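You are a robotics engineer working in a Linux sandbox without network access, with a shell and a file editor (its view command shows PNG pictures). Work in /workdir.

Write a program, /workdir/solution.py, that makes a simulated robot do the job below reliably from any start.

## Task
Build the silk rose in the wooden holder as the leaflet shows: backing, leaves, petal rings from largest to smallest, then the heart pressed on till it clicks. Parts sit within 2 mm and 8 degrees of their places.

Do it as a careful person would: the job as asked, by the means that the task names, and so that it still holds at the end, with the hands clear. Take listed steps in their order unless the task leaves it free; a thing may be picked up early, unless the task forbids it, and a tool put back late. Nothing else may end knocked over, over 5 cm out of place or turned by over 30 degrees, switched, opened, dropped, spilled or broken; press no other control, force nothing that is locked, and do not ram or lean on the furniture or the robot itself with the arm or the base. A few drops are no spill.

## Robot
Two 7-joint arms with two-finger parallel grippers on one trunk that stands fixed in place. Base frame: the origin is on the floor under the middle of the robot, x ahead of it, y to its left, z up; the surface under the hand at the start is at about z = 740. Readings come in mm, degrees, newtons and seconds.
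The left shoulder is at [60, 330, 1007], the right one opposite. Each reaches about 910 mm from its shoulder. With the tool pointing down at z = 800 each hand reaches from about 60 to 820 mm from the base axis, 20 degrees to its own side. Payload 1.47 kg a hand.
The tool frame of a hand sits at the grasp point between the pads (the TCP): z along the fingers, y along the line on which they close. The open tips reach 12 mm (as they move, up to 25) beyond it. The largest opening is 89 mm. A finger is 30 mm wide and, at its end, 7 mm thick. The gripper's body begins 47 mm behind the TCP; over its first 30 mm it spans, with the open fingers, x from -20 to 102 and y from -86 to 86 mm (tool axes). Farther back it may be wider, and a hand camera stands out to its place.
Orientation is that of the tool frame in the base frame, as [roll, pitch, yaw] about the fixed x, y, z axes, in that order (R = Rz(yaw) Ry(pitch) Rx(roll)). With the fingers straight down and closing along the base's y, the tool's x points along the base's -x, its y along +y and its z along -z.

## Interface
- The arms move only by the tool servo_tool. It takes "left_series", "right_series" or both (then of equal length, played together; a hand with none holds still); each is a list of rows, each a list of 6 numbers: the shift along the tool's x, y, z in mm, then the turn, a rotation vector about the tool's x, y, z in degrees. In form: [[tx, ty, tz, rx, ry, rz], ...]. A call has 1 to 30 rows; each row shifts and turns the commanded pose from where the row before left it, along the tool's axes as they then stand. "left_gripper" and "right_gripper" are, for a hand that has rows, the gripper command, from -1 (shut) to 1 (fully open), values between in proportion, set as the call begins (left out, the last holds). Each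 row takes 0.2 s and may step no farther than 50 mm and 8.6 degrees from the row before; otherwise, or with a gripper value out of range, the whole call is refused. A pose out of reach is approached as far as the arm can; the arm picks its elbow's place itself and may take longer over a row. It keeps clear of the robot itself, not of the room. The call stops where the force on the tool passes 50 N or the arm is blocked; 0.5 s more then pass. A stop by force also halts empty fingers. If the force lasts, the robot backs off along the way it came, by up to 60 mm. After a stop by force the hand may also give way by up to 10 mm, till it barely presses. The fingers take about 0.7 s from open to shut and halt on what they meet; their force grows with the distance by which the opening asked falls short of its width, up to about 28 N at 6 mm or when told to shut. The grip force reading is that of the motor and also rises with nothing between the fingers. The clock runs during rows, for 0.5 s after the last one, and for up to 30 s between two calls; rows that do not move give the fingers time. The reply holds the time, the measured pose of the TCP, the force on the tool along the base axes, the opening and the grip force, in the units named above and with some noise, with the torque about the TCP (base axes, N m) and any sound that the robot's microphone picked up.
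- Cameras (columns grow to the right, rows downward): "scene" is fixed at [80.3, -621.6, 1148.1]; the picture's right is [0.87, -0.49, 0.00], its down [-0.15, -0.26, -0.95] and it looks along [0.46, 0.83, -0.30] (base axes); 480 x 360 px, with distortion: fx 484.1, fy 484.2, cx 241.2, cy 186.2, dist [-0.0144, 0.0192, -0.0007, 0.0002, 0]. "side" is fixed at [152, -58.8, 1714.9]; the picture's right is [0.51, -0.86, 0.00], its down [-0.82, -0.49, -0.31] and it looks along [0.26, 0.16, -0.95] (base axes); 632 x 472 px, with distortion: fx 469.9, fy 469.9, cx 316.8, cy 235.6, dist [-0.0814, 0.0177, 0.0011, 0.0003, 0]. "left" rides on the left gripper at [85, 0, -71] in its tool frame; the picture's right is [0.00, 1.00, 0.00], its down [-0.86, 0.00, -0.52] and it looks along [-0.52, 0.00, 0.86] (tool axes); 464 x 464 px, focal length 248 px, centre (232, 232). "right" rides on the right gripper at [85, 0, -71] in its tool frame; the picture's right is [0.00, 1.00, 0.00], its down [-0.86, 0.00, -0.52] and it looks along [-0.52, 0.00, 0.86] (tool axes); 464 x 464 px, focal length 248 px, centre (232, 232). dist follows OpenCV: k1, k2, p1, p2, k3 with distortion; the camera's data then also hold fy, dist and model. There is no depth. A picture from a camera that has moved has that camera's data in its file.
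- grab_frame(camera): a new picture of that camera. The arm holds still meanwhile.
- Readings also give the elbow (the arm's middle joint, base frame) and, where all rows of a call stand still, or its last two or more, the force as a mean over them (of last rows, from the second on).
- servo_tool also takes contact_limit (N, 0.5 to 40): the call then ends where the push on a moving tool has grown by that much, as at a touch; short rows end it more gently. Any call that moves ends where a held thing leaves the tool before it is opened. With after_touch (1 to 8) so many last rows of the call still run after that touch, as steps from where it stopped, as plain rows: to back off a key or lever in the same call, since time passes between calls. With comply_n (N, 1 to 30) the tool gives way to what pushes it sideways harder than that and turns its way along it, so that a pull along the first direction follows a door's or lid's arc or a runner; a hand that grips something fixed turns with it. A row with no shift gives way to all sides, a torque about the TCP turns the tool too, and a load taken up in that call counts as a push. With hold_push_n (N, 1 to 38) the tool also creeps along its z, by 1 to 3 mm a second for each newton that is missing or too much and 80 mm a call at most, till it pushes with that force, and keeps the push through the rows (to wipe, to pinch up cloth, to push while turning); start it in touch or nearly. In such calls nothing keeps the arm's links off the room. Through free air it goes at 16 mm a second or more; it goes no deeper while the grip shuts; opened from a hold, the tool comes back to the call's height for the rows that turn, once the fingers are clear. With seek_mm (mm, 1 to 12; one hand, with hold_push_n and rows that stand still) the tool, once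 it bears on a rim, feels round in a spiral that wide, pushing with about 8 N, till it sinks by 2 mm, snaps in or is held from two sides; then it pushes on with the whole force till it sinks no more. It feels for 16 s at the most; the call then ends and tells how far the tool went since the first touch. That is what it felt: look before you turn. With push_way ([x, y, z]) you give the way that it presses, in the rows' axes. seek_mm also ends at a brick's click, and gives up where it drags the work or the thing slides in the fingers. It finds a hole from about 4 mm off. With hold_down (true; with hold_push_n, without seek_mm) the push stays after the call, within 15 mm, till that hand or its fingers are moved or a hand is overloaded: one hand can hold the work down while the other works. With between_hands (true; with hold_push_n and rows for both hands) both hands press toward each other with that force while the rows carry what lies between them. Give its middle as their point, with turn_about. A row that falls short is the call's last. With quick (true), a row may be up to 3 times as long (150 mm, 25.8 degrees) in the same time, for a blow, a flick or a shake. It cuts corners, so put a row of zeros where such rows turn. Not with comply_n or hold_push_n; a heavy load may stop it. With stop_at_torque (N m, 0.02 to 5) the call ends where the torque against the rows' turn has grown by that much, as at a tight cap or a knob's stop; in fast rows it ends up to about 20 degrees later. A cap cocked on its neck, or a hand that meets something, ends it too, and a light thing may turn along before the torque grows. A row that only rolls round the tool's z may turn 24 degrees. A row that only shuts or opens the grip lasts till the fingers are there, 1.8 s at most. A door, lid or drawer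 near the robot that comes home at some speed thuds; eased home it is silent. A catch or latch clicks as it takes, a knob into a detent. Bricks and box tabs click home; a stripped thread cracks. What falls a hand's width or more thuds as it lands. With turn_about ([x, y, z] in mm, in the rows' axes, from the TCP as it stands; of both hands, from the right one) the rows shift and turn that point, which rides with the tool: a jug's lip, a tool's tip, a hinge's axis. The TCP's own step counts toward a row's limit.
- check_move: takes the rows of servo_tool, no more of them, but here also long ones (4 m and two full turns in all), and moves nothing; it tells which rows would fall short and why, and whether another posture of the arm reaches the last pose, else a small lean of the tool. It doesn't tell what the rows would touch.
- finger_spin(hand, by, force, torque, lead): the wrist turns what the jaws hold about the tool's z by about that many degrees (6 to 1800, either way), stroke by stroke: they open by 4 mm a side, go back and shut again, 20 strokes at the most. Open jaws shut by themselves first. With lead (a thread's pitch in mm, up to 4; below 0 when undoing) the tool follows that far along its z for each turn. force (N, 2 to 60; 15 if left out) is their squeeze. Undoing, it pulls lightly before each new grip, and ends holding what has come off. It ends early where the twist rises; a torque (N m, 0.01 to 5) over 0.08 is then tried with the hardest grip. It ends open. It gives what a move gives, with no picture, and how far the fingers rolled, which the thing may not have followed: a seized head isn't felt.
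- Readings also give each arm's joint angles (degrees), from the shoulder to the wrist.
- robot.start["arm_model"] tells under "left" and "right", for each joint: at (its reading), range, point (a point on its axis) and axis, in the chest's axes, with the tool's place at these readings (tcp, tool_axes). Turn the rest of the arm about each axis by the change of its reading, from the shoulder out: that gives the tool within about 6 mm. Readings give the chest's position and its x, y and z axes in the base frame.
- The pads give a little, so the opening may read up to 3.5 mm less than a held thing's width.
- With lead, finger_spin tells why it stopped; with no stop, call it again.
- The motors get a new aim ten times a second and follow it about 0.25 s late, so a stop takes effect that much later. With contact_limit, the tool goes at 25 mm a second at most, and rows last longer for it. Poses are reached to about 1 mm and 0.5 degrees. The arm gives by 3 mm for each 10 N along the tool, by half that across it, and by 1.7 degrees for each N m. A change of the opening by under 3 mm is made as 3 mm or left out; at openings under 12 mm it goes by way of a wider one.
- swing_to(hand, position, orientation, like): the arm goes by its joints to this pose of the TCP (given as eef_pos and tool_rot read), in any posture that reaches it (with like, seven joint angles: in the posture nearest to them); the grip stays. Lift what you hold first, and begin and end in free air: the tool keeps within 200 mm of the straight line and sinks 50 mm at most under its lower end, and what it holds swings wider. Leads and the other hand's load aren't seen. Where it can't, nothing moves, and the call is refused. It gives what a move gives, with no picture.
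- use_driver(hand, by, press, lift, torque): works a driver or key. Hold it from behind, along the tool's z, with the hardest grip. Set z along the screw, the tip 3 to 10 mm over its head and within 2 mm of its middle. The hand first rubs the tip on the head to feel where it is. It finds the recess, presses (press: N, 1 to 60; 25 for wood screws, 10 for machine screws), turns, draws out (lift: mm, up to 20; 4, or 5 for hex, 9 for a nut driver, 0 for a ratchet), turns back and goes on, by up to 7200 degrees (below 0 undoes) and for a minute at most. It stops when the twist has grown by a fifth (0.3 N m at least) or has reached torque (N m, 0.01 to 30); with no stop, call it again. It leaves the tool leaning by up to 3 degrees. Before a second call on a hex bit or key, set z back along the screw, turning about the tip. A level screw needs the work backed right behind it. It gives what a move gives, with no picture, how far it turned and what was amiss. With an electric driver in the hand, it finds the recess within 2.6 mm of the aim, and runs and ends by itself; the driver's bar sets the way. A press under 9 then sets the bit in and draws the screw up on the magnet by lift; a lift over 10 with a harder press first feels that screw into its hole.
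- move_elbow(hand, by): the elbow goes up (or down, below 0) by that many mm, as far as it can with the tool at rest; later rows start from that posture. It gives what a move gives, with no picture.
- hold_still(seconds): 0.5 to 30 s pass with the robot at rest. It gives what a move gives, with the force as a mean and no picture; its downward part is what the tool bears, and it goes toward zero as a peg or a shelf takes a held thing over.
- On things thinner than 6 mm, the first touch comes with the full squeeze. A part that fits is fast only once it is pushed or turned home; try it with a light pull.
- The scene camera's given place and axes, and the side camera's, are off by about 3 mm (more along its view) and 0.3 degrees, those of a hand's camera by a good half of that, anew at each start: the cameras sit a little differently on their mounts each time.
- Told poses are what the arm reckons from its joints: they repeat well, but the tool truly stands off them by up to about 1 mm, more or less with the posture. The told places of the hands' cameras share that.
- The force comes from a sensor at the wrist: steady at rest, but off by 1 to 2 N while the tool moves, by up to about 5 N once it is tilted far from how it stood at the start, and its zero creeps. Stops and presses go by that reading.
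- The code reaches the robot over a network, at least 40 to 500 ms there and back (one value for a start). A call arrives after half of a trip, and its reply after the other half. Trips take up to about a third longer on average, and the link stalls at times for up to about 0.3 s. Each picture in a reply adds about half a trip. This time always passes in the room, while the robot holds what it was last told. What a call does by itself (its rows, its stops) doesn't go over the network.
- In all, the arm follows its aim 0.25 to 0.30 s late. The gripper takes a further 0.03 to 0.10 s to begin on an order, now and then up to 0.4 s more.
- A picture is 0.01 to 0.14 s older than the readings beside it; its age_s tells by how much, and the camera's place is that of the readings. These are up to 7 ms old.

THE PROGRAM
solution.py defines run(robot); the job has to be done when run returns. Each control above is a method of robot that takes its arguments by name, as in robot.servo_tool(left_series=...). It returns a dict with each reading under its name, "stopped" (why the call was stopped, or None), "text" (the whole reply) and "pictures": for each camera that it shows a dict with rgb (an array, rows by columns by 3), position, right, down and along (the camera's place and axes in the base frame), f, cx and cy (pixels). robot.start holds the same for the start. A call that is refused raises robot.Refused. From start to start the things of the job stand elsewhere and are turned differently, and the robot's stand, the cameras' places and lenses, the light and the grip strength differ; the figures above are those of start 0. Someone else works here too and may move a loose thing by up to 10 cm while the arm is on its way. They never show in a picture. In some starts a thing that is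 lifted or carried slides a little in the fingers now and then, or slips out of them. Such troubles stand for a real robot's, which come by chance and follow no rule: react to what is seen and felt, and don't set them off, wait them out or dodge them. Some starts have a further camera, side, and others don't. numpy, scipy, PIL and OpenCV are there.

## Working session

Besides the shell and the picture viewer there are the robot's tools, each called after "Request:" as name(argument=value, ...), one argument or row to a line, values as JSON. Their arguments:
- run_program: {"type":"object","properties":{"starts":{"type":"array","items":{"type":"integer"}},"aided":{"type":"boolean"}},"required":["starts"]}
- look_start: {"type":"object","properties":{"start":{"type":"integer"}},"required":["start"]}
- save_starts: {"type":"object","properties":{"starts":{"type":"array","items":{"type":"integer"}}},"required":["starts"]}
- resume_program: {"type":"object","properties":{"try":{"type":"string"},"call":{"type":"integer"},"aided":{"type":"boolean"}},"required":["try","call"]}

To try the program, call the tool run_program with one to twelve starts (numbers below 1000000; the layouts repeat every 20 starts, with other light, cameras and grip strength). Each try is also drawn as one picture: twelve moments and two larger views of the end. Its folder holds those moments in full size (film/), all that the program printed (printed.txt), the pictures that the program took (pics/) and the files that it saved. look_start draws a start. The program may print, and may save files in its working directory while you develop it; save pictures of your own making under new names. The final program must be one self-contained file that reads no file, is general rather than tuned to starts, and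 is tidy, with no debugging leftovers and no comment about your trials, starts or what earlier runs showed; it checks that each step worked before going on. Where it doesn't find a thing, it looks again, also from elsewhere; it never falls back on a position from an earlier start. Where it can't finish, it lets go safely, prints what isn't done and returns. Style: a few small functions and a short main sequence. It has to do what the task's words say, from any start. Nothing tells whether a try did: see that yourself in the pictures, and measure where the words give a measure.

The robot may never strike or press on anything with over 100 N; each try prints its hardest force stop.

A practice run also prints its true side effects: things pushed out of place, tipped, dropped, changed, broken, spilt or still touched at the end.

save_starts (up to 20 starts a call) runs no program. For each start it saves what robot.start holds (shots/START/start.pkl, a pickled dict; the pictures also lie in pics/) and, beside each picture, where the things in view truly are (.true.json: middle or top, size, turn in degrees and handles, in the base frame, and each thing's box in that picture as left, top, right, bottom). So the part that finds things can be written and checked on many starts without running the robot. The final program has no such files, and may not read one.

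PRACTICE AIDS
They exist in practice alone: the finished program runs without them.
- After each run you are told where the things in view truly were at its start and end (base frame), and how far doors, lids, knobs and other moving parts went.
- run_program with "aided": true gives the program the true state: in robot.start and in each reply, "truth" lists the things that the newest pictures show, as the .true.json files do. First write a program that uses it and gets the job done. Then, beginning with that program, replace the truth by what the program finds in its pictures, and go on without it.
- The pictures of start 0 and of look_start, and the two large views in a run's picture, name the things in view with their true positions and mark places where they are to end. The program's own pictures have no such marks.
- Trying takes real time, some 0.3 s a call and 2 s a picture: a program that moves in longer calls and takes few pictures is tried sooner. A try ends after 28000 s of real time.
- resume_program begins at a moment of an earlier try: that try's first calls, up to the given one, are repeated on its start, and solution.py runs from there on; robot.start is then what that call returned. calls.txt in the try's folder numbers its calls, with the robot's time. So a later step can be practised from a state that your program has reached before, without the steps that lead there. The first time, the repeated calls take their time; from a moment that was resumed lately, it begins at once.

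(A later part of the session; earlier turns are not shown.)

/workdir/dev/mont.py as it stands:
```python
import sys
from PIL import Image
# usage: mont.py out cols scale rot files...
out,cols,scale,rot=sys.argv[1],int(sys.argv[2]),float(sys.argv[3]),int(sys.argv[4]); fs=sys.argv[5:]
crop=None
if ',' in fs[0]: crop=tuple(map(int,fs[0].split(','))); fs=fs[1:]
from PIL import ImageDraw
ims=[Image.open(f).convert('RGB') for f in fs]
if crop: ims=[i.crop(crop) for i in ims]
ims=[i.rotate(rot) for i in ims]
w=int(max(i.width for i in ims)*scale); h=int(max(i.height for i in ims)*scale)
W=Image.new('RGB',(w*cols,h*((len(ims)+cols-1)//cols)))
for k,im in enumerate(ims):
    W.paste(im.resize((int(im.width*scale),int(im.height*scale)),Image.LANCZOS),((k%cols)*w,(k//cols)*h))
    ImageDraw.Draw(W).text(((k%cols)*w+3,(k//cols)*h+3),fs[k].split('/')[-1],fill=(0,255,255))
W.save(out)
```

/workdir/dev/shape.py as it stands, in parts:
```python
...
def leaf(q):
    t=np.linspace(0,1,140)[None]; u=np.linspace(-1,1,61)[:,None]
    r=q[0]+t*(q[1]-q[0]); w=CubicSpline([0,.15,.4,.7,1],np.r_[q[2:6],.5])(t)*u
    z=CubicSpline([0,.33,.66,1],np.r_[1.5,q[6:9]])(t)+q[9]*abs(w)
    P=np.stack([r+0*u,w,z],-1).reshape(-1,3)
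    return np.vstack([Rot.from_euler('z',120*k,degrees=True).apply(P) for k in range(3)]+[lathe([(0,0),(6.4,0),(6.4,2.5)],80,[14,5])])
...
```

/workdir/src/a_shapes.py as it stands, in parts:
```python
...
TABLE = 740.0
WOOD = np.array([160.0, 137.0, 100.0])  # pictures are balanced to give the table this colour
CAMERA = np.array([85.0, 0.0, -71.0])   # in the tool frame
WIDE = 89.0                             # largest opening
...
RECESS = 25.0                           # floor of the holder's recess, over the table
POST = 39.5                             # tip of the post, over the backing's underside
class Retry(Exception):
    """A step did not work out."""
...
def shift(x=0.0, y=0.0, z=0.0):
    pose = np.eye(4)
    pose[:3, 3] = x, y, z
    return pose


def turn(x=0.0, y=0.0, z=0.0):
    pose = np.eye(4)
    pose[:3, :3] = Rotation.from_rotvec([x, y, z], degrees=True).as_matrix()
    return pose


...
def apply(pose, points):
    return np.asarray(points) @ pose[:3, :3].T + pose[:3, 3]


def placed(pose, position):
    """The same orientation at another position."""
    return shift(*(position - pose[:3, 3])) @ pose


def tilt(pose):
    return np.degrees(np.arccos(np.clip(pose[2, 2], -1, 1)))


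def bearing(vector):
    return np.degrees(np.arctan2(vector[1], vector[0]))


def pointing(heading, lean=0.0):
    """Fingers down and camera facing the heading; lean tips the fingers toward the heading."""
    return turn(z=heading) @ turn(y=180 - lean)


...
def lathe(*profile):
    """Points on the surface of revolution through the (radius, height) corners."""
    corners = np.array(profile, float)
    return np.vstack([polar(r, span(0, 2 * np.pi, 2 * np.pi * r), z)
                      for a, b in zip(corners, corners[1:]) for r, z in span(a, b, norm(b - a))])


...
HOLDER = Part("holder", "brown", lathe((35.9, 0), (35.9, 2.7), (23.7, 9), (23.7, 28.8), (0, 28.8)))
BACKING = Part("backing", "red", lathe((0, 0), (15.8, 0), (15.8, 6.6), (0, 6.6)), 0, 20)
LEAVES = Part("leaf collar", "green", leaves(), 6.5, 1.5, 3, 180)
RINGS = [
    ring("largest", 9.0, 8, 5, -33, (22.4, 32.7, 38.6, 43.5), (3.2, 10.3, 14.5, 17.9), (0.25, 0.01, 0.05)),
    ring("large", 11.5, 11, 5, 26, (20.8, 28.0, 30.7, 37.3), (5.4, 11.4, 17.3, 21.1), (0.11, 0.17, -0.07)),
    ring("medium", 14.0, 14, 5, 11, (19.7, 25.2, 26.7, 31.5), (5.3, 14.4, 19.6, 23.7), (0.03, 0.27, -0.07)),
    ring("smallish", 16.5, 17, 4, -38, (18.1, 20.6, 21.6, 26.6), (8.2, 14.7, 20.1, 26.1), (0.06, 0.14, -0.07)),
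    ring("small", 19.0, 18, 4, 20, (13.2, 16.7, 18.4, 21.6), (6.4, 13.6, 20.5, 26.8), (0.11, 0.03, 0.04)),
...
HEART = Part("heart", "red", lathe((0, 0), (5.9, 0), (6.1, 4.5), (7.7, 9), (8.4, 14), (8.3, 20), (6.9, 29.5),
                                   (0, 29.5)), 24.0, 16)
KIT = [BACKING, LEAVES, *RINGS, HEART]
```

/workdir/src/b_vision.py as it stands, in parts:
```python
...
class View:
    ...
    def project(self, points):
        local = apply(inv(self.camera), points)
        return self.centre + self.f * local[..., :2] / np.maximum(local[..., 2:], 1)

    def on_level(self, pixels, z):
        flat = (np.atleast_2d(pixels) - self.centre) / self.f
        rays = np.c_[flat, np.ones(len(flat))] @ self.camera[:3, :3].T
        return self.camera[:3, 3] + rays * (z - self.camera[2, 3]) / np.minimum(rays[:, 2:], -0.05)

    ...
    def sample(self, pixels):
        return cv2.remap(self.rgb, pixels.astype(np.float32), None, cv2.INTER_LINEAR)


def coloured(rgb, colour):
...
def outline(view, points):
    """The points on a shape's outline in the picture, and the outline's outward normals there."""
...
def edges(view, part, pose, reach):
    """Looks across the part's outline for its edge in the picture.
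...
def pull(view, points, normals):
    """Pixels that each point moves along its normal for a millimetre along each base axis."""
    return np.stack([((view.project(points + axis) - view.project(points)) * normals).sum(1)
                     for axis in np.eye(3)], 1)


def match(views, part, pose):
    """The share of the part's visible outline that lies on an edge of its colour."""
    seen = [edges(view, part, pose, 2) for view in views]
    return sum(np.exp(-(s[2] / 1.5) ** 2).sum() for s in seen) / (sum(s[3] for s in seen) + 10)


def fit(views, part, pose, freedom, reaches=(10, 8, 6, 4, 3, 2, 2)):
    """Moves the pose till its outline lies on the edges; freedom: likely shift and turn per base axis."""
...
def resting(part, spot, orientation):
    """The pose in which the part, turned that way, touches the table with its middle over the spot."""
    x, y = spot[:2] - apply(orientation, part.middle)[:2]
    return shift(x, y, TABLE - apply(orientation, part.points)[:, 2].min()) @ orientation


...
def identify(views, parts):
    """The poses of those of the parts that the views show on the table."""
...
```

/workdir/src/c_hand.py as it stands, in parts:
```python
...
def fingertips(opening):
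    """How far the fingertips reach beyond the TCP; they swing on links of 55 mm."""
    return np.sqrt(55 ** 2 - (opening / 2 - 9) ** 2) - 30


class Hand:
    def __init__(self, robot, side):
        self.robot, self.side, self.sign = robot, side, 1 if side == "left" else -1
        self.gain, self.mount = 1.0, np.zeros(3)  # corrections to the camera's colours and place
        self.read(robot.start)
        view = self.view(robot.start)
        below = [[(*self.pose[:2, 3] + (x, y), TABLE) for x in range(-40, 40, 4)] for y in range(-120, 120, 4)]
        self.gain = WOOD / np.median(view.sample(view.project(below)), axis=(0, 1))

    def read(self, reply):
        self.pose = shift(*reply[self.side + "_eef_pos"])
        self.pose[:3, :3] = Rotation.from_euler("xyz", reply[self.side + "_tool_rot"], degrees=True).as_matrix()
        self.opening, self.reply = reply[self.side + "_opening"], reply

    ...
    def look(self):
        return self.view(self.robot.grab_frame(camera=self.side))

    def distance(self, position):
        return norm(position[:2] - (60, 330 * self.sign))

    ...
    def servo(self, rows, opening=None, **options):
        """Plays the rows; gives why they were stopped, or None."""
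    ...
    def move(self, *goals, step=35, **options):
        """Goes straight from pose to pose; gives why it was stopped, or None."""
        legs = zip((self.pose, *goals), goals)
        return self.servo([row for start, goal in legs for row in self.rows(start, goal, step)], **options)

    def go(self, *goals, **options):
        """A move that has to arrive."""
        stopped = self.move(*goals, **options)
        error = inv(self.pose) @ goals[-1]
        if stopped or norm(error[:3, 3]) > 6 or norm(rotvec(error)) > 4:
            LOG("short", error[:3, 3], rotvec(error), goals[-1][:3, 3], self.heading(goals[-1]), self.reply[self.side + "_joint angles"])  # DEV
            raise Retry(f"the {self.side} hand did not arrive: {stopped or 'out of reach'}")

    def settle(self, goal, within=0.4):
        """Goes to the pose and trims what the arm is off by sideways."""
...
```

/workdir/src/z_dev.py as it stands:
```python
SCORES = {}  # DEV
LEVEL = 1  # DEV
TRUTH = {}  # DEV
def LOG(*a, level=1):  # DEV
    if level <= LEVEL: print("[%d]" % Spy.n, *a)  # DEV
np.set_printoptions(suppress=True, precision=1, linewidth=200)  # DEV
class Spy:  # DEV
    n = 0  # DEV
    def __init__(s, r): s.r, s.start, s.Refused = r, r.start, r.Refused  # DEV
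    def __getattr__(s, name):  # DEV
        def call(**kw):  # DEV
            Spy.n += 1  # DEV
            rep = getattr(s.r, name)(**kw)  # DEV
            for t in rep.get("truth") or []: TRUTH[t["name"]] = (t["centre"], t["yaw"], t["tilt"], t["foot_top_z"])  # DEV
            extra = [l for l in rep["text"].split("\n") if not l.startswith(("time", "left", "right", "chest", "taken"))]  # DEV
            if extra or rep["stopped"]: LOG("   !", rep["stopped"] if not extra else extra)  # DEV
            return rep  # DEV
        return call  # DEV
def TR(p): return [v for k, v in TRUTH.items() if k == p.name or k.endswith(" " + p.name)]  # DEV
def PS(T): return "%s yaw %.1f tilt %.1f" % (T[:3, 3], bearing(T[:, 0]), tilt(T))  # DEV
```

View /workdir/v/a.jpg

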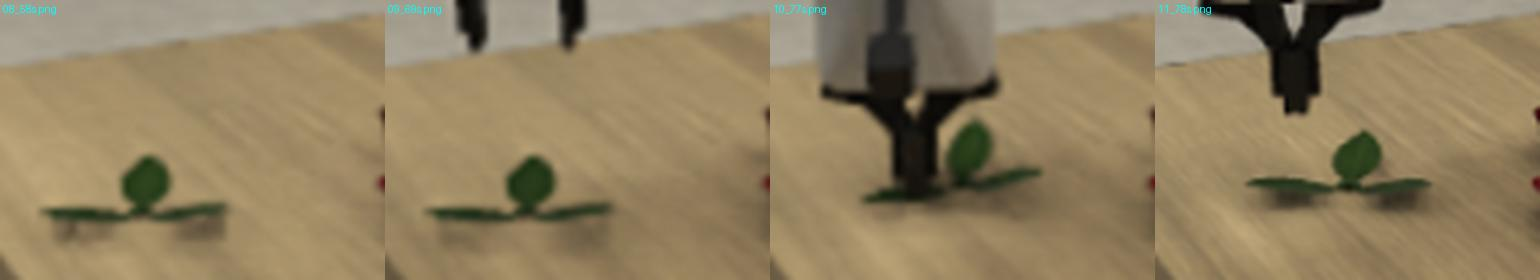

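```bash
cd /workdir; cat > src/d_bench.py <<'EOF'

    def raise_elbow(self):
        """The elbow sags as the wrist turns to and fro, which costs reach."""
        for _ in range(3):
            if abs(self.reply[self.side + "_joint angles"][2]) > 45:
                self.read(self.robot.move_elbow(hand=self.side, by=150))
                LOG("elbow", self.side, self.reply[self.side + "_joint angles"], level=2)  # DEV

    def reaches(self, tool):
        wrist = apply(tool, (0, 0, -247))
        nearest = 190 if tilt(tool) > 160 else 300
        return 30 <= self.sign * self.heading(tool) <= 250 and nearest < self.distance(wrist) < 690 and wrist[0] > 190

    def holds(self):
        return self.load is not None and abs(self.opening - self.load.width) < min(8, self.load.width / 2)


@dataclass
class Grip:
    tool: np.ndarray
    width: float
    room: float = 0.0  # between the gripper and the nearest other thing

    @property
    def opening(self):
        return min(self.width + 12, WIDE)


@dataclass
class Load:
    part: Part
    pose: np.ndarray  # in the tool frame
    width: float


def room(grip, obstacles):
    """The distance from the open gripper, taken as a few boxes, to the nearest obstacle point."""
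    x, y, z = apply(inv(grip.tool), obstacles).T
    points, gap, tip = np.c_[x, abs(y), z], grip.opening / 2, fingertips(grip.width)
    boxes = [((-15, grip.width / 2, tip - 12), (15, gap + 7, tip)),  # fingertips
             ((-16, 0, tip - 38), (16, gap + 14, tip - 12)),         # fingers
             ((-20, 0, -47), (20, max(55, gap + 42), tip - 38)),     # their links
             ((-38, 0, -150), (38, 70, -55)),                        # body
             ((20, -20, -130), (108, 20, -52)),                      # camera
             ((-55, -55, -310), (55, 55, -150))]                     # wrist
    return min(np.maximum(low - points, points - high).max(1).min() for low, high in np.array(boxes))


def grip_at(part, pose, orientation, tips):
    """The grip with the fingertips at that place, centred on what lies between the pads."""
    tool = placed(orientation, tips)
    x, y, z = apply(inv(tool) @ pose, solid(part)).T
    between = y[(abs(x) < 15) & (z < 0)]
    width = min(np.ptp(between) + 1, WIDE)
    return Grip(tool @ shift(y=(between.min() + between.max()) / 2, z=-fingertips(width)), width)


def grips_from_above(part, pose):
    if tilt(pose) > 30:
        middle = shift(*apply(pose, part.middle)[:2])
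        tools = [middle @ pointing(bearing(pose[:, 2]) + 90 * k) for k in range(4)]
        return [grip_at(part, pose, tool, apply(tool, (aside, 0, -TABLE - height)))
                for height in (3, 7) for aside in (0, -8, 8) for tool in tools]
    if part is LEAVES:
        frames = [pose @ turn(z=120 * k) for k in range(3)]
        return [grip_at(part, pose, pointing(bearing(leaf[:, 0])), apply(leaf, (32, 0, part.grip))) for leaf in frames]
    first, step = {1: (0, 30), 3: (30, 60), 4: (45, 90), 5: (18, 36)}[part.fold]  # a pad across two petals
    return [grip_at(part, pose, pointing(bearing(pose[:, 0]) + angle), apply(pose, (0, 0, part.grip)))
            for angle in range(first, 360, step)]


def grips_to_right(part, pose):
    """Slanting grips on a part that lies on its side, with the pads' lower corner under its axis."""
    corner = apply(pose, (0, 0, 3 if part is BACKING else part.grip + 6))
    corner[2] = max(TABLE + 2, corner[2] - 18)
    tools = [pointing(bearing(pose[:, 2]), -55), pointing(bearing(pose[:, 2]) + 180, 35)]
    return [grip_at(part, pose, tool, corner + 15 * np.sign(tool[2, 0]) * tool[:3, 0]) for tool in tools]


# ---------------------------------------------------------------- the bench

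class Bench:
    """What is known of the table, and the moves across it."""

    def __init__(self, robot):
        self.hands = [Hand(robot, "left"), Hand(robot, "right")]
        self.holder = None
        self.loose, self.built = {}, []
        self.leaflet, self.spots = np.zeros((0, 3)), np.zeros((0, 3))
        self.centre = np.mean([hand.pose[:2, 3] for hand in self.hands], axis=0)
        seen = identify([hand.view(robot.start) for hand in self.hands], [HOLDER])
        if seen:
            self.centre = seen[HOLDER][:2, 3]

    def seat(self, part):
        return self.holder @ shift(z=RECESS + part.seat) @ turn(z=part.phase)

    def rose(self, parts):
        return np.vstack([apply(self.holder, HOLDER.points)] + [apply(self.seat(p), solid(p)) for p in parts])[::15]

    def obstacles(self, but, built=None):
        others = [apply(pose, solid(part))[::15] for part, pose in self.loose.items() if part is not but]
        return np.vstack([self.leaflet, self.rose(built or self.built), *others])

    def park(self, hand):
        goal = shift(400, self.centre[1] + 430 * hand.sign, TABLE + 200) @ pointing(90 * hand.sign)
        if norm((goal - hand.pose)[:3, 3]) > 20:
            self.cross(hand, goal)

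    def cross(self, hand, goal, **options):
        """Up, over everything and in front of the leaflet, then to the goal."""
        def aloft(pose, front=np.inf):
            return placed(pose, (min(pose[0, 3], front), pose[1, 3], max(pose[2, 3], TRAVEL)))

        front = self.leaflet[:, 0].min(initial=np.inf) - 60
        hand.go(aloft(hand.pose), aloft(hand.pose, front), aloft(goal, front), aloft(goal), goal, **options)
        hand.raise_elbow()

    def travel(self, hand, goal, **options):
        self.park(self.hands[hand is self.hands[0]])
        self.cross(hand, goal, **options)

    def overview(self, ahead, height):
        views = []
        for hand in self.hands:
            for aside in (80, 350):
                eye = shift(self.centre[0] + ahead, self.centre[1] + aside * hand.sign, TABLE + height)
                self.travel(hand, eye @ pointing(90 * hand.sign, -20) @ shift(*-CAMERA), opening=WIDE)
                views.append(hand.look())
        return views

    def survey(self):
        """Finds the holder and the loose parts, from more places if one is missing."""
        wanted, views = [HOLDER] * (self.holder is None) + [p for p in KIT if p not in self.built], []
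        for ahead, height in ((-20, 340), (110, 400), (-120, 400)):
            views += self.overview(ahead, height)
            found = identify(views, wanted)
            LOG("survey", [(p.name[:8], at[:2, 3], round(tilt(at)), round(SCORES[p], 2).item()) for p, at in found.items()], level=2)  # DEV
            LOG("survey", "missing", [p.name for p in wanted if p not in found], "low %.2f" % min([SCORES[p] for p in found], default=0))  # DEV
            if len(found) == len(wanted):
                break
        if self.holder is None:
            if HOLDER not in found:
                raise Retry("the holder was not found")
            self.holder = square_to_tabs(views, found.pop(HOLDER))
            self.centre = self.holder[:2, 3]
        self.loose = found
        self.leaflet, self.spots = find_leaflet(views, self.holder), table_spots(views, self.holder)
        LOG("holder", PS(self.holder), "leaflet", self.leaflet[[0, -1]] if len(self.leaflet) else None, len(self.spots))  # DEV

    def free_spots(self, part, near):
        """Places on the table with room round them, the handiest first."""
        gaps = cKDTree(self.obstacles(part, KIT)[:, :2]).query(self.spots[:, :2])[0] - part.radius
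        return self.spots[np.argsort(norm(self.spots[:, :2] - near[:2], axis=1) + 30 * np.maximum(45 - gaps, 0))]

    def hand_for(self, part):
        """The nearer hand, minding that it should reach the holder too."""
        if part not in self.loose:
            raise Retry(f"the {part.name} was not found")
        return min(self.hands, key=lambda hand: hand.distance(self.loose[part][:3, 3])
                   + 400 * (hand.distance(self.holder[:3, 3]) > REACH))

    def ranked(self, hand, part, grips, built=None):
        """The grips that the hand reaches, the roomiest and handiest first."""
        obstacles = self.obstacles(part, built)
        grips = [Grip(g.tool, g.width, room(g, obstacles)) for g in grips if hand.reaches(g.tool)]
        return sorted(grips, key=lambda g: abs(abs(hand.heading(g.tool)) - 110) / 50 + g.width / 4 - min(g.room, 12))
EOF
cat > src/e_steps.py <<'EOF'


# ---------------------------------------------------------------- the steps

def calibrate(bench, hand):
    """Finds where the camera sits on the hand, from views of the holder with the wrist turned."""
    holder, shots = bench.holder, []
    for heading, ahead in ((90, 60), (45, 0), (135, 0), (225, 0)):
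        goal = holder @ shift(z=85) @ pointing(heading * hand.sign) @ shift(x=-ahead)
        hand.go(goal) if shots else bench.travel(hand, goal)
        shots.append((hand.look(), hand.pose[:3, :3]))
    for reach in (10, 8, 6, 4, 3, 2, 2):
        rows = []
        for view, axes in shots:
            points, normals, gaps, _ = edges(view, HOLDER, holder, reach)
            slope = pull(view, points, normals)
            rows.append(np.c_[slope[:, :2], -slope @ axes, gaps] / np.hypot(1, 2 * gaps / reach)[:, None])
        step = np.linalg.lstsq(np.vstack(rows)[:, :5], np.vstack(rows)[:, 5], rcond=None)[0]
        holder, hand.mount = shift(*step[:2]) @ holder, hand.mount + step[2:]
        for view, axes in shots:
            view.camera[:3, 3] += axes @ step[2:]
    LOG("cal", hand.side, hand.mount, PS(holder), "%.2f" % match([view for view, _ in shots], HOLDER, holder))  # DEV
    if match([view for view, _ in shots], HOLDER, holder) < 0.4:
        hand.mount = np.zeros(3)
        raise Retry("the holder was not seen well enough")
    bench.holder = holder


def inspect(bench, hand, part):
    """Looks at a loose part closely from two sides."""
    grips = bench.ranked(hand, part, grips_from_above(BACKING, shift(*apply(bench.loose[part], part.middle))))
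    if not grips:
        raise Retry(f"the {part.name} is out of reach")
    across = [g for g in grips if abs(hand.heading(g.tool) - hand.heading(grips[0].tool)) > 80]
    views = []
    for grip in across[:1] + grips[:1]:
        bench.travel(hand, placed(grip.tool, (*grip.tool[:2, 3], TRAVEL)), opening=WIDE)
        views.append(hand.look())
    near = [p for p, at in bench.loose.items() if norm((at - bench.loose[part])[:2, 3]) < 120]
    found = identify(views, near)
    if part not in found:
        raise Retry(f"the {part.name} is no longer where it was")
    LOG(part.name, PS(found[part]), "%.2f" % SCORES[part], "moved %.0f" % norm((found[part] - bench.loose[part])[:2, 3]), TR(part))  # DEV
    bench.loose.update(found)


def take(bench, hand, part, grips):
    """Takes the part with the best of the grips and lifts it off the table."""
    pose, grips = bench.loose[part], bench.ranked(hand, part, grips)
    if not grips or grips[0].room < -2:
        raise Retry(f"there is no room to grip the {part.name}")
    grip = grips[0]
    bench.travel(hand, placed(grip.tool, (*grip.tool[:2, 3], TRAVEL)), opening=grip.opening)
    for height in (25, 0):
        if height:
            hand.settle(shift(z=height) @ grip.tool, within=0.8)
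        elif hand.move(grip.tool, step=5, contact_limit=4) and (hand.pose - grip.tool)[2, 3] > 3:
            raise Retry(f"the fingers met something on the way to the {part.name}")
        view = hand.look()
        now = fit([view], part, pose, (5, 5, 1, 1, 1, 5))
        LOG("  there?", height, (now - pose)[:3, 3], "%.2f" % match([view], part, now), level=1)  # DEV
        if norm((now - pose)[:2, 3]) > 3.5 or match([view], part, now) < 0.2:
            raise Retry(f"the {part.name} has moved")
    hand.load = Load(part, inv(hand.pose) @ pose, grip.width)
    hand.grip(0)
    LOG("  grip", hand.side, "head %.0f room %.0f width %.1f" % (hand.heading(grip.tool), grip.room, grip.width), hand.opening)  # DEV
    if not hand.holds():
        raise Retry(f"the fingers missed the {part.name}")
    hand.load.width = hand.opening
    del bench.loose[part]
    hand.go(shift(z=20) @ hand.pose, step=10)


def release(hand):
    """Opens the fingers a little and draws them straight up."""
    hand.load = None
    hand.grip(hand.opening + 10)
    hand.move(shift(z=30) @ hand.pose, step=15)


def watch_load(hand):
    """Sees how the part sits in the fingers; gives the view."""
    view, load = hand.look(), hand.load
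    pose = fit([view], load.part, hand.pose @ load.pose, (5, 3, 3, 5, 5, 10))
    LOG("  held", PS(inv(hand.pose @ load.pose) @ pose), "%.2f" % match([view], load.part, pose), hand.opening, PS(pose), TR(load.part))  # DEV
    if not hand.holds() or match([view], load.part, pose) < 0.3:
        raise Retry(f"the {load.part.name} has slipped")
    load.pose = inv(hand.pose) @ pose
    return view


def lay_down(bench, hand, tools):
    """Sets the load on the table with the first of the tool poses that is in reach and has room."""
    load = hand.load
    obstacles = bench.obstacles(load.part)
    tool = next((t for t in tools if hand.reaches(t) and room(Grip(t, load.width), obstacles) > 15), None)
    if tool is None:
        raise Retry(f"there is no room to put the {load.part.name} down")
    bench.travel(hand, shift(z=15) @ tool)
    hand.move(shift(z=-4) @ tool, step=2, contact_limit=3)
    LOG("  laid", PS(hand.pose @ load.pose), "head %.0f" % hand.heading(tool), (hand.pose - tool)[2, 3].round(1))  # DEV
    bench.loose[load.part] = hand.pose @ load.pose
    release(hand)


def lowered(load, spot, orientation):
    """The tool's pose when its load touches the table over the spot."""
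    return resting(load.part, spot, orientation @ load.pose) @ inv(load.pose)


def put_aside(bench, hand, near):
    lay_down(bench, hand, (lowered(hand.load, spot, hand.pose) for spot in bench.free_spots(hand.load.part, near)))


def clear_away(bench, part):
    """Moves a part aside if the growing rose would cover it or keep the fingers from it."""
    hand = bench.hand_for(part)
    pose = bench.loose[part]
    gap = cKDTree(bench.rose(KIT)[:, :2]).query(apply(pose, part.points[::15])[:, :2])[0].min()
    grips = bench.ranked(hand, part, grips_from_above(part, pose), KIT)
    if gap < 12 or gap < 60 and grips and grips[0].room < 8:
        LOG("clear away", part.name, round(gap))  # DEV
        inspect(bench, hand, part)
        take(bench, hand, part, grips_from_above(part, bench.loose[part]))
        put_aside(bench, hand, pose[:3, 3])


def stand_up(bench, hand, part):
    """Stands a lying part on its foot; where the arm can't get at it so, lays it more handily."""
    pose = bench.loose[part]
    spots = bench.free_spots(part, pose[:3, 3])
    grips = [grip for grip in bench.ranked(hand, part, grips_to_right(part, pose)) if grip.room > 10]
    if grips:
        take(bench, hand, part, grips)
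        lean = min(range(-58, 39), key=lambda lean: tilt(pointing(0, lean) @ hand.load.pose))
        ways = [(spot, pointing(hand.sign * heading, lean)) for spot in spots for heading in (110, 60, 160)]
    else:
        take(bench, hand, part, grips_from_above(part, pose))
        ways = [(spot, pointing(hand.sign * heading)) for spot in spots for heading in (130, 80, 180, 40, 230)]
        ways = (way for way in ways if any(g.room > 30 for g in bench.ranked(hand, part, grips_to_right(
            part, resting(part, way[0], way[1] @ hand.load.pose)))))
    lay_down(bench, hand, (lowered(hand.load, *way) for way in ways))


def fetch(bench, part):
    """Gives a hand that holds the part upright and reaches the holder."""
    for _ in range(6):
        hand = bench.hand_for(part)
        inspect(bench, hand, part)
        if tilt(bench.loose[part]) > 30:
            stand_up(bench, hand, part)
            continue
        take(bench, hand, part, grips_from_above(part, bench.loose[part]))
        if hand.distance(bench.holder[:3, 3]) < REACH:
            return hand
        put_aside(bench, hand, apply(bench.holder, (-150, 0, 0)))
    raise Retry(f"the {part.name} does not stay upright")


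def aim(bench, hand):
    """The tool pose that has the load in its place, from one picture of both the load and the holder."""
    part = hand.load.part
    count = part.fold if part.fold > 1 else 12
    seat = min((bench.seat(part) @ turn(z=360 * k / count) for k in range(count)),
               key=lambda seat: abs(hand.heading(seat @ inv(hand.load.pose)) - 110 * hand.sign))
    over = pointing(hand.heading(seat @ inv(hand.load.pose)))
    bench.travel(hand, shift(*seat[:2, 3], TRAVEL) @ over @ shift(x=-CAMERA[0] - 20 * (part is LEAVES)))
    view = watch_load(hand)
    if part is BACKING:
        seat[:2, 3] = fit([view], HOLDER, bench.holder, (3, 3, 0.01, 0.01, 0.01, 0.01))[:2, 3]
    else:
        seat[:2, 3] = find_post(view, apply(bench.holder, (0, 0, RECESS + POST)))[:2]
    LOG("  aim", (seat - bench.holder)[:2, 3])  # DEV
    tool = seat @ inv(hand.load.pose)
    if tilt(tool) < 170:
        raise Retry(f"the {part.name} sits askew in the fingers")
    return tool


def mount(bench, part):
    """Lowers the part into the recess or over the post, and lets go once it has gone in."""
    hand = fetch(bench, part)
    entry = 4 if part is BACKING else POST - part.seat  # where it would be stopped if it missed
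    for x, y in ((0, 0), (0, 0), (1, 0), (-1, 0), (0, 1), (0, -1)):
        tool = aim(bench, hand) @ shift(*np.array([x, y]) * (1.0 if part is BACKING else 2.0))
        hand.go(placed(tool, (*tool[:2, 3], TRAVEL)))
        hand.settle(shift(z=entry + 4) @ tool)
        hand.look()  # DEV
        hand.move(shift(z=-entry - 7) @ hand.pose, step=2, contact_limit=3)
        LOG("  lowered", (hand.pose - tool)[:3, 3], "entry", entry, hand.reply[hand.side + "_force"])  # DEV
        hand.look(); LOG("   ", TR(part))  # DEV
        if (hand.pose - tool)[2, 3] < entry - (2.5 if part is BACKING else 4):
            hand.move(shift(z=0.5) @ hand.pose)
            release(hand)
            hand.go(shift(z=20) @ hand.pose @ shift(x=-50)); hand.look(); LOG("    after", TR(part))  # DEV
            bench.built.append(part)
            return
    raise Retry(f"the {part.name} does not go into its place")


def recover(bench):
    """Puts down what is held, frees the fingers and looks the table over again."""
    for hand in bench.hands:
        if hand.holds():
            put_aside(bench, hand, hand.pose[:3, 3])
        elif hand.load:
            release(hand)
    bench.survey()


def persist(step, bench, *args):
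    for attempt in range(6):
        try:
            if attempt:
                recover(bench)
            return step(bench, *args)
        except Retry as trouble:
            print(f"{step.__name__}: {trouble}")
    raise Retry(f"{step.__name__} failed six times")


def run(robot):
    robot = Spy(robot)  # DEV
    bench = Bench(robot)
    persist(Bench.survey, bench)
    for hand in bench.hands:
        persist(calibrate, bench, hand)
    for part in RINGS + [HEART]:
        persist(clear_away, bench, part)
    for part in KIT:
        persist(mount, bench, part)
    hand = min(bench.hands, key=lambda h: norm((h.pose - bench.holder)[:2, 3]))
    top = bench.seat(HEART) @ shift(z=31 + fingertips(6)) @ pointing(110 * hand.sign)
    bench.travel(hand, shift(z=25) @ top, opening=6); hand.settle(shift(z=25) @ top)
    hand.move(shift(z=-3) @ top, step=2, contact_limit=3); hand.look(); LOG("touch", (hand.pose - top)[:3, 3], TR(HEART))
    for f in (10, 20, 30, 38):
        hand.servo(np.zeros((8, 6)), hold_push_n=f); hand.look(); LOG("press", f, (hand.pose - top)[:3, 3], hand.reply[hand.side + "_force"], TR(HEART), [k for k in hand.reply if not k.startswith(("left", "right"))])
    hand.move(shift(z=50) @ top); hand.look()
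EOF
python3 - <<'EOF'
s=open('src/a_shapes.py').read()
s=s.replace("WOOD = np","TRAVEL = TABLE + 128                    # at this height of the TCP a load clears the rose\nREACH = 675.0                           # from a shoulder, with the fingers down\nWOOD = np")
s+='''STEM = lathe((2.2, 6.6), (2.2, POST))


def solid(part):
    """All points of a part; the backing's brass post is no part of its red outline."""
    return np.vstack([part.points, STEM]) if part is BACKING else part.points
'''
open('src/a_shapes.py','w').write(s)
s=open('src/b_vision.py').read()
s+='''

def seen_as(views, grid, *colours):
    """For a grid of points, the number of views that show one of the colours there."""
    return sum(coloured(view.sample(view.project(grid)), colour) * 1 for view in views for colour in colours)


def table_grid(frame, xs, ys):
    return apply(frame, np.stack(np.meshgrid(xs, ys, 0.0, indexing="ij"), -1)[:, :, 0])


def square_to_tabs(views, holder):
    """The holder's pose with y along its two metal tabs."""
    poses = [shift(*holder[:2, 3], TABLE) @ turn(z=angle) for angle in range(-90, 90)]
    along = np.r_[-53:-37, 38:54]
    metal = np.array([seen_as(views, table_grid(pose, np.arange(-9, 10), along), "grey").sum() for pose in poses])
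    return poses[round(np.flatnonzero(metal >= 0.8 * metal.max()).mean())]


def find_leaflet(views, holder):
    """Points on the leaflet, which leans back by 30 degrees from its lower edge behind the holder."""
    grid = table_grid(holder, np.arange(70, 230, 2), np.arange(-450, 450, 2))
    paper = cv2.morphologyEx((seen_as(views, grid, "grey") > 0).astype(np.uint8), cv2.MORPH_OPEN, np.ones((3, 3)))
    count, labels, stats, _ = cv2.connectedComponentsWithStats(paper)
    if count < 2:
        return np.zeros((0, 3))
    sheet = labels == 1 + np.argmax(stats[1:, cv2.CC_STAT_AREA])
    columns = np.flatnonzero(sheet.any(0))
    edge = grid[sheet.argmax(0)[columns], columns]
    line = [0, np.median(edge[:, 0])]
    for slack in (20, 10, 6):
        inliers = edge[abs(edge[:, 0] - np.polyval(line, edge[:, 1])) < slack]
        line = np.polyfit(inliers[:, 1], inliers[:, 0], 1)
    ys = np.linspace(inliers[:, 1].min(), inliers[:, 1].max(), 40)
    return np.array([(np.polyval(line, y) + 0.5 * up, y, TABLE + 0.87 * up) for up in range(0, 310, 10) for y in ys])


def table_spots(views, holder):
    """Places beside and in front of the holder that lie well inside the table top."""
    grid = table_grid(holder, np.arange(-300, 130, 5), np.arange(-450, 450, 5))
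    top = (seen_as(views, grid, "wood", "red", "green") > 0) | (norm(grid - holder[:3, 3], axis=-1) < 70)
    top = cv2.morphologyEx(top.astype(np.uint8), cv2.MORPH_CLOSE, np.ones((3, 3)))
    inside = cv2.erode(top, np.ones((31, 31)), borderValue=0)
    return grid[::4, ::4][inside[::4, ::4] > 0]


def find_post(view, tip):
    """The brass post, seen from above near where its tip should be."""
    pixels = np.round(view.project(tip)) + np.stack(np.meshgrid(range(-13, 14), range(-13, 14)), -1)
    r, g, b = np.moveaxis(view.sample(pixels), -1, 0)
    brass = np.clip((g - b - 5) / 10, 0, 1) * (r > g)
    LOG("  post area %.0f" % brass.sum())  # DEV
    if brass.sum() < 20:
        raise Retry("the post is not to be seen")
    return view.on_level(np.average(pixels, axis=(0, 1), weights=brass), tip[2] - 4)[0]
'''
open('src/b_vision.py','w').write(s)
s=open('src/c_hand.py').read()
s=s.replace("        self.read(robot.start)\n","        self.load = None\n        self.read(robot.start)\n")
open('src/c_hand.py','w').write(s)
EOF
cat > build.sh <<'EOF'
#!/bin/bash
cd /workdir
if [ "$1" = final ]; then cat src/[a-e]_*.py | grep -v '# DEV$' > solution.py; else cat src/[a-e]_*.py src/z_dev.py $1 > solution.py; fi
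python3 -c "import ast;ast.parse(open('solution.py').read())"; wc -l solution.py; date
EOF
chmod +x build.sh; ./build.sh
```

```text
873 solution.py
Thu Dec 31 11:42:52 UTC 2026
```

Request:
run_program(
  starts=[0],
  aided=true,
)

```text
start 0: the program crashed; ended at 892 s after 454 calls; force stops 0; side effects: none; picture: runs/008_start0/film.png
truly, at the start (base frame, mm): brooch backing middle [581.0, 116.0, 760.0], turned -103.0 degrees; leaf collar middle [398.0, 362.0, 747.0], turned 36.0 degrees; largest petal ring middle [517.0, -104.0, 750.0], turned -103.0 degrees; large petal ring middle [540.0, 285.0, 752.0], turned 175.0 degrees; medium petal ring middle [428.0, 69.0, 753.0], turned 155.0 degrees; smallish petal ring middle [578.0, 391.0, 754.0], turned 70.0 degrees; small petal ring middle [348.0, -31.0, 754.0], turned -145.0 degrees; smallest petal ring middle [414.0, -26.0, 753.0], turned -165.0 degrees; rose heart middle [580.0, 34.0, 750.0], turned 18.0 degrees; leaflet middle [736.0, 99.0, 873.0], turned -91.0 degrees
truly, at the end (base frame, mm): brooch backing middle [517.0, 100.0, 785.0], turned -106.0 degrees; leaf collar middle [525.0, 86.0, 780.0], turned 30.0 degrees; largest petal ring middle [517.0, 100.0, 785.0], turned -91.0 degrees; large petal ring middle [517.0, 100.0, 791.0], turned -162.0 degrees; medium petal ring middle [518.0, 99.0, 795.0], turned -162.0 degrees; smallish petal ring middle [517.0, 99.0, 799.0], turned 97.0 degrees; small petal ring middle [517.0, 100.0, 802.0], turned -91.0 degrees; smallest petal ring middle [518.0, 99.0, 805.0], turned -88.0 degrees; rose heart middle [516.0, -90.0, 756.0], turned -123.0 degrees; brown stock box middle [762.0, 550.0, 769.0], turned -91.0 degrees
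 much as was asked; the commanded pose now lies on the row's line, as far along as the tool got"]
[280]   laid [508.5 -79.1 748.7] yaw 93.6 tilt 89.8 head 230 0.3
[289] heart [508.  -80.3 748.6] yaw 173.6 tilt 90.0 0.89 moved 1 [([496.0, -71.0, 750.0], -141.0, 92, [738.0, 763.0])]
[292]   there? 25 [-0.2 -0.1  0.6] 0.73
[294]   there? 0 [-0.  -0.6  0.6] 0.44
[295]   grip right head -40 room 32 width 17.8 19.5
[298]    ! ["stopped in row 8 (right hand): the force on the tool changed by as much as was asked; the commanded pose now lies on the row's line, as far along as the tool got"]
[298]   laid [516.8 -88.8 742.8] yaw 70.1 tilt 0.4 head -110 2.8
mount: the heart is no longer where it was
[314] survey missing ['heart'] low 0.00
[324] survey missing ['heart'] low 0.00
[334] survey missing ['heart'] low 0.00
[334] holder [517.1 100.4 740. ] yaw 0.0 tilt 0.0 leaflet [[ 636.  -109.6  740. ]
 [ 797.5  314.4 1001. ]] 380
mount: the heart was not found
[344] survey missing ['heart'] low 0.00
[354] survey missing ['heart'] low 0.00
[364] survey missing ['heart'] low 0.00
[364] holder [517.1 100.4 740. ] yaw 0.0 tilt 0.0 leaflet [[ 636.2 -109.6  740. ]
 [ 797.2  314.4 1001. ]] 380
mount: the heart was not found
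[374] survey missing ['heart'] low 0.00
[384] survey missing ['heart'] low 0.00
[394] survey missing ['heart'] low 0.00
[394] holder [517.1 100.4 740. ] yaw 0.0 tilt 0.0 leaflet [[ 635.4 -109.6  740. ]
 [ 797.5  314.4 1001. ]] 380
mount: the heart was not found
[404] survey missing ['heart'] low 0.00
[414] survey missing ['heart'] low 0.00
[424] survey missing ['heart'] low 0.00
[424] holder [517.1 100.4 740. ] yaw 0.0 tilt 0.0 leaflet [[ 636.1 -109.6  740. ]
 [ 797.4  314.4 1001. ]] 380
mount: the heart was not found
[434] survey missing ['heart'] low 0.00
[444] survey missing ['heart'] low 0.00
[454] survey missing ['heart'] low 0.00
[454] holder [517.1 100.4 740. ] yaw 0.0 tilt 0.0 leaflet [[ 635.7 -109.6  740. ]
 [ 797.4  314.4 1001. ]] 380
mount: the heart was not found
Traceback (most recent call last):
  File "solution.py", line 846, in run
    persist(mount, bench, part)
    ~~~~~~~^^^^^^^^^^^^^^^^^^^^
  File "solution.py", line 834, in persist
    raise Retry(f"{step.__name__} failed six times")
<run_path>.Retry: mount failed six times
```

```bash
cd /workdir; sed -i 's/if extra or rep\["stopped"\]: LOG("   !", rep\["stopped"\] if not extra else extra)/extra = [e[:110] for e in extra if "as much as was asked" not in e]  # DEV\n            if extra: LOG("   !", extra)/' src/z_dev.py; grep -v "as much as was asked" runs/008_start0/printed.txt | head -100 | cut -c1-190
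```

```text
[20] survey missing [] low 0.71
[20] holder [517.2 100.2 740. ] yaw 0.0 tilt 0.0 leaflet [[ 636.9 -109.8  740. ]
 [ 798.7  306.2 1001. ]] 354
[29] cal left [ 0.8  0.  -0.9] [517.1  99.1 740. ] yaw 0.0 tilt 0.0 0.87
[40] cal right [0.3 0.1 1.2] [517.1 100.4 740. ] yaw 0.0 tilt 0.0 0.92
[40] clear away medium petal ring 9
[46] medium petal ring [427.8  68.4 740. ] yaw 40.1 tilt 0.2 0.87 moved 1 [([428.0, 69.0, 753.0], 155.0, 0, [740.0, 766.0])]
[51]   there? 25 [0.1 0.3 0.2] 0.77
[53]   there? 0 [0.1 0.2 0.3] 0.54
[54]   grip left head 94 room 13 width 62.0 62.4
[57]   laid [377.5  69.8 739.1] yaw 40.1 tilt 0.2 head 94 -0.9
[63] backing [580.8 114.4 740. ] yaw 3.3 tilt 0.0 0.83 moved 1 [([581.0, 116.0, 760.0], -103.0, 0, [740.0, 779.0])]
[66]   there? 25 [-0.1  0.3  0. ] 0.86
[68]   there? 0 [0.2 0.4 0.1] 0.48
[69]   grip left head 123 room 15 width 5.4 4.7
[72]   held [-0.4  0.4 -0.4] yaw -0.0 tilt 0.1 0.78 4.7 [474.  174.4 822.2] yaw 0.3 tilt 0.1 [([474.0, 175.0, 842.0], -106.0, 0, [822.0, 862.0])]
[72]   aim [-0.1 -1.3]
[76]   lowered [-0.1  0.4 -0.2] entry 4 [0.3, 0.1, 1.3]
[77]     [([517.0, 100.0, 785.0], -106.0, 0, [765.0, 805.0])]
[82]     after [([517.0, 100.0, 785.0], -106.0, 0, [765.0, 805.0])]
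[86] leaf collar [389.5 373.3 739.8] yaw 65.8 tilt 0.2 0.76 moved 1 [([398.0, 362.0, 747.0], 36.0, 0, [740.0, 755.0])]
[89]   there? 25 [-0.2 -0.4  0.7] 0.68
[91]   there? 0 [-0.4 -0.3  0.7] 0.55
[92]   grip left head 66 room 67 width 30.9 28.9
[95]   held [-0.2  0.3  0.3] yaw -0.0 tilt 0.4 0.81 28.9 [553.  161.8 842.3] yaw 59.6 tilt 0.3 [([560.0, 150.0, 849.0], 30.0, 0, [842.0, 857.0])]
[95]   post area 202
[95]   aim [-0.2 -0.8]
[102]   lowered [-0.1  0.1  1.3] entry 33.0 [0.1, -0.2, 0.5]
[103]     [([525.0, 88.0, 782.0], 30.0, 3, [770.0, 794.0])]
[108]     after [([525.0, 88.0, 780.0], 30.0, 0, [773.0, 788.0])]
[114] largest petal ring [ 518.3 -104.4  738.9] yaw 26.5 tilt 0.6 0.83 moved 0 [([517.0, -104.0, 750.0], -103.0, 0, [740.0, 759.0])]
[119]   there? 25 [-0.3 -0.9 -0.2] 0.66
[121]   there? 0 [-0.3 -0.8 -0.1] 0.53
[122]   grip right head -100 room 25 width 83.9 83.2
[125]   held [-1.2  0.  -0.8] yaw 0.8 tilt 0.6 0.63 83.2 [522.6  15.7 846.4] yaw 39.8 tilt 1.1 [([521.0, 15.0, 857.0], -91.0, 1, [847.0, 867.0])]
[125]   post area 226
[125]   aim [0.4 0.3]
[130]   lowered [-0.  -0.3  1.1] entry 30.5 [-0.3, 0.0, 0.2]
[131]     [([516.0, 101.0, 786.0], -92.0, 1, [775.0, 796.0])]
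[136]     after [([517.0, 101.0, 786.0], -91.0, 0, [776.0, 795.0])]
[141] large petal ring [540.4 283.5 739.8] yaw 3.1 tilt 0.3 0.92 moved 0 [([540.0, 285.0, 752.0], 175.0, 0, [740.0, 763.0])]
[144]   there? 25 [0. 0. 0.] 0.75
[146]   there? 0 [-0.  -0.   0.3] 0.61
[147]   grip left head 93 room 31 width 72.5 71.2
[150]   held [ 1.3 -0.5  0.6] yaw -0.2 tilt 0.2 0.63 71.2 [479.3 176.3 839.8] yaw 25.4 tilt 0.6 [([479.0, 179.0, 851.0], -162.0, 0, [839.0, 863.0])]
[150]   post area 86
[150]   aim [ 0.  -1.5]
[155]   lowered [-0.4 -0.6  6.8] entry 28.0 [-0.1, -0.5, 1.2]
[156]     [([517.0, 100.0, 795.0], -162.0, 1, [782.0, 807.0])]
[161]     after [([517.0, 101.0, 791.0], -162.0, 0, [779.0, 803.0])]
[165] medium petal ring [376.4  70.3 739.9] yaw 41.4 tilt 0.1 0.90 moved 1 [([377.0, 71.0, 753.0], 156.0, 0, [740.0, 766.0])]
[168]   there? 25 [0.2 0.3 0.2] 0.71
[170]   there? 0 [0.2 0.6 0.1] 0.58
[171]   grip left head 59 room 28 width 62.0 61.6
[174]   held [ 0.2 -0.6 -0.5] yaw -0.7 tilt 1.2 0.64 61.6 [500.2 184.9 833. ] yaw 82.2 tilt 1.8 [([501.0, 185.0, 846.0], -162.0, 0, [833.0, 859.0])]
[174]   post area 81
[174]   aim [ 0.  -1.9]
[180]   lowered [-0.   0.2  8.7] entry 25.5 [0.0, 0.0, 0.5]
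[181]     [([518.0, 99.0, 801.0], -161.0, 2, [787.0, 815.0])]
[186]     after [([518.0, 99.0, 795.0], -161.0, 0, [782.0, 808.0])]
[190] smallish petal ring [578.8 389.7 739.7] yaw 32.0 tilt 0.4 0.89 moved 0 [([578.0, 391.0, 754.0], 70.0, 0, [740.0, 768.0])]
[193]   there? 25 [ 0.   0.2 -0.1] 0.70
[195]   there? 0 [-0.3  0.2  0.1] 0.53
[196]   grip left head 77 room 40 width 49.8 50.7
[199]   held [-0.9 -1.3  0.4] yaw -9.4 tilt 2.2 0.73 50.7 [507.6 183.1 829.5] yaw 42.7 tilt 2.4 [([508.0, 186.0, 843.0], 84.0, 1, [828.0, 857.0])]
[199]   post area 84
[199]   aim [ 0.2 -2.2]
[206]   lowered [ 0.1  0.1 10.6] entry 23.0 [0.3, -0.1, 0.8]
[207]     [([517.0, 100.0, 806.0], 93.0, 2, [790.0, 821.0])]
[212]     after [([517.0, 100.0, 799.0], 97.0, 0, [785.0, 813.0])]
[218] small petal ring [347.7 -30.1 739.3] yaw 54.1 tilt 0.3 0.89 moved 1 [([348.0, -31.0, 754.0], -145.0, 0, [740.0, 768.0])]
[222]   there? 25 [ 0.2 -0.6 -0.4] 0.68
[224]   there? 0 [-0.2 -1.  -0.4] 0.55
[225]   grip right head -171 room 30 width 39.7 40.0
[228]   held [ 0.8 -0.1 -0.2] yaw 1.3 tilt 1.0 0.66 40.0 [482.1  23.  825.8] yaw 111.0 tilt 1.2 [([482.0, 22.0, 841.0], -90.0, 1, [826.0, 855.0])]
[228]   post area 69
[228]   aim [-0.   0.5]
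[236]   lowered [ 0.1  0.4 10.7] entry 20.5 [-0.5, -0.3, 0.9]
[237]     [([517.0, 101.0, 809.0], -91.0, 1, [795.0, 824.0])]
[242]     after [([516.0, 100.0, 802.0], -91.0, 0, [788.0, 816.0])]
[246] smallest petal ring [414.2 -25.  741.2] yaw 70.7 tilt 0.1 0.57 moved 1 [([414.0, -26.0, 753.0], -165.0, 0, [740.0, 767.0])]
[250]   there? 25 [ 1.4  0.1 -0.4] 0.60
[252]   there? 0 [ 1.6  0.3 -0.6] 0.42
[253]   grip right head -139 room 28 width 31.8 32.0
[256]   held [ 1.1  0.9 -1.6] yaw -6.8 tilt 0.5 0.79 32.0 [544.2  20.5 823.6] yaw 131.9 tilt 0.3 [([544.0, 19.0, 837.0], -97.0, 0, [824.0, 851.0])]
[256]   post area 70
[256]   aim [-0.4 -0.3]
[260]   lowered [0.3 0.4 9.3] entry 18.0 [-0.4, 0.0, 0.1]
[261]     [([518.0, 99.0, 809.0], -89.0, 1, [796.0, 823.0])]
[266]     after [([518.0, 99.0, 805.0], -88.0, 0, [791.0, 818.0])]
[271] heart [565.3  27.5 748.7] yaw -37.5 tilt 90.0 0.89 moved 1 [([580.0, 34.0, 750.0], 18.0, 92, [739.0, 761.0])]
[274]   there? 25 [0.2 0.8 0.1] 0.51
[276]   there? 0 [0.2 1.6 0.1] 0.44
[277]   grip left head 107 room 10 width 30.5 32.0
[280]   laid [508.5 -79.1 748.7] yaw 93.6 tilt 89.8 head 230 0.3
[289] heart [508.  -80.3 748.6] yaw 173.6 tilt 90.0 0.89 moved 1 [([496.0, -71.0, 750.0], -141.0, 92, [738.0, 763.0])]
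[292]   there? 25 [-0.2 -0.1  0.6] 0.73
[294]   there? 0 [-0.  -0.6  0.6] 0.44
[295]   grip right head -40 room 32 width 17.8 19.5
[298]   laid [516.8 -88.8 742.8] yaw 70.1 tilt 0.4 head -110 2.8
```

```bash
cd /workdir; cat > dev/pic.py <<'EOF'
import sys,glob,os
def pics(run):
    d=glob.glob(f'/workdir/runs/{int(run):03d}_*')[0]
    calls=[int(l.split()[0]) for l in open(d+'/calls.txt') if 'grab_frame' in l]
    fs=sorted([f for f in glob.glob(d+'/pics/*.png') if not os.path.basename(f).startswith('000')],key=lambda f:int(os.path.basename(f).split('_')[0]))
    if len(fs)!=len(calls): print('mismatch',len(fs),len(calls),file=sys.stderr)
    return dict(zip(calls,fs))
if __name__=='__main__':
    P=pics(sys.argv[1]); print(*[P[int(k)] for k in sys.argv[2:]])
EOF
ls runs/008_start0/pics/*.png | wc -l; python3 dev/mont.py v/a.jpg 6 1.1 0 102,0,362,300 $(python3 dev/pic.py 8 82 108 136 161 186 212 242 266 95 150 228 256 259 261 244 246 294 303); python3 -c "
from PIL import Image; import numpy as np
a=np.array(Image.open('v/a.jpg'))/255.; Image.fromarray((a**.6*255).astype('uint8')).save('v/a.jpg',quality=90)"
```

```text
154Traceback (most recent call last):
  File "/workdir/dev/pic.py", line 9, in <module>
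    P=pics(sys.argv[1]); print(*[P[int(k)] for k in sys.argv[2:]])
                                 ~^^^^^^^^
KeyError: 303
Traceback (most recent call last):
  File "/workdir/dev/mont.py", line 11, in <module>
    w=int(max(i.width for i in ims)*scale); h=int(max(i.height for i in ims)*scale)
          ~~~^^^^^^^^^^^^^^^^^^^^^^
ValueError: max() iterable argument is empty
```

```bash
cd /workdir; sed -i 's/print(\*\[P\[int(k)\] for k in sys.argv\[2:\]\])/print(*[P[min(P,key=lambda c:abs(c-int(k)))] for k in sys.argv[2:]])/' dev/pic.py; sed -i 's/^W.save(out)/W.point(lambda v:int((v\/255)**.6*255)).save(out,quality=88)/' dev/mont.py; python3 dev/mont.py v/a.jpg 6 1.1 0 102,0,362,300 $(python3 dev/pic.py 8 82 108 136 161 186 212 242 266 95 150 228 256 259 261 244 246 294 304)
```

```text
(no output)
```

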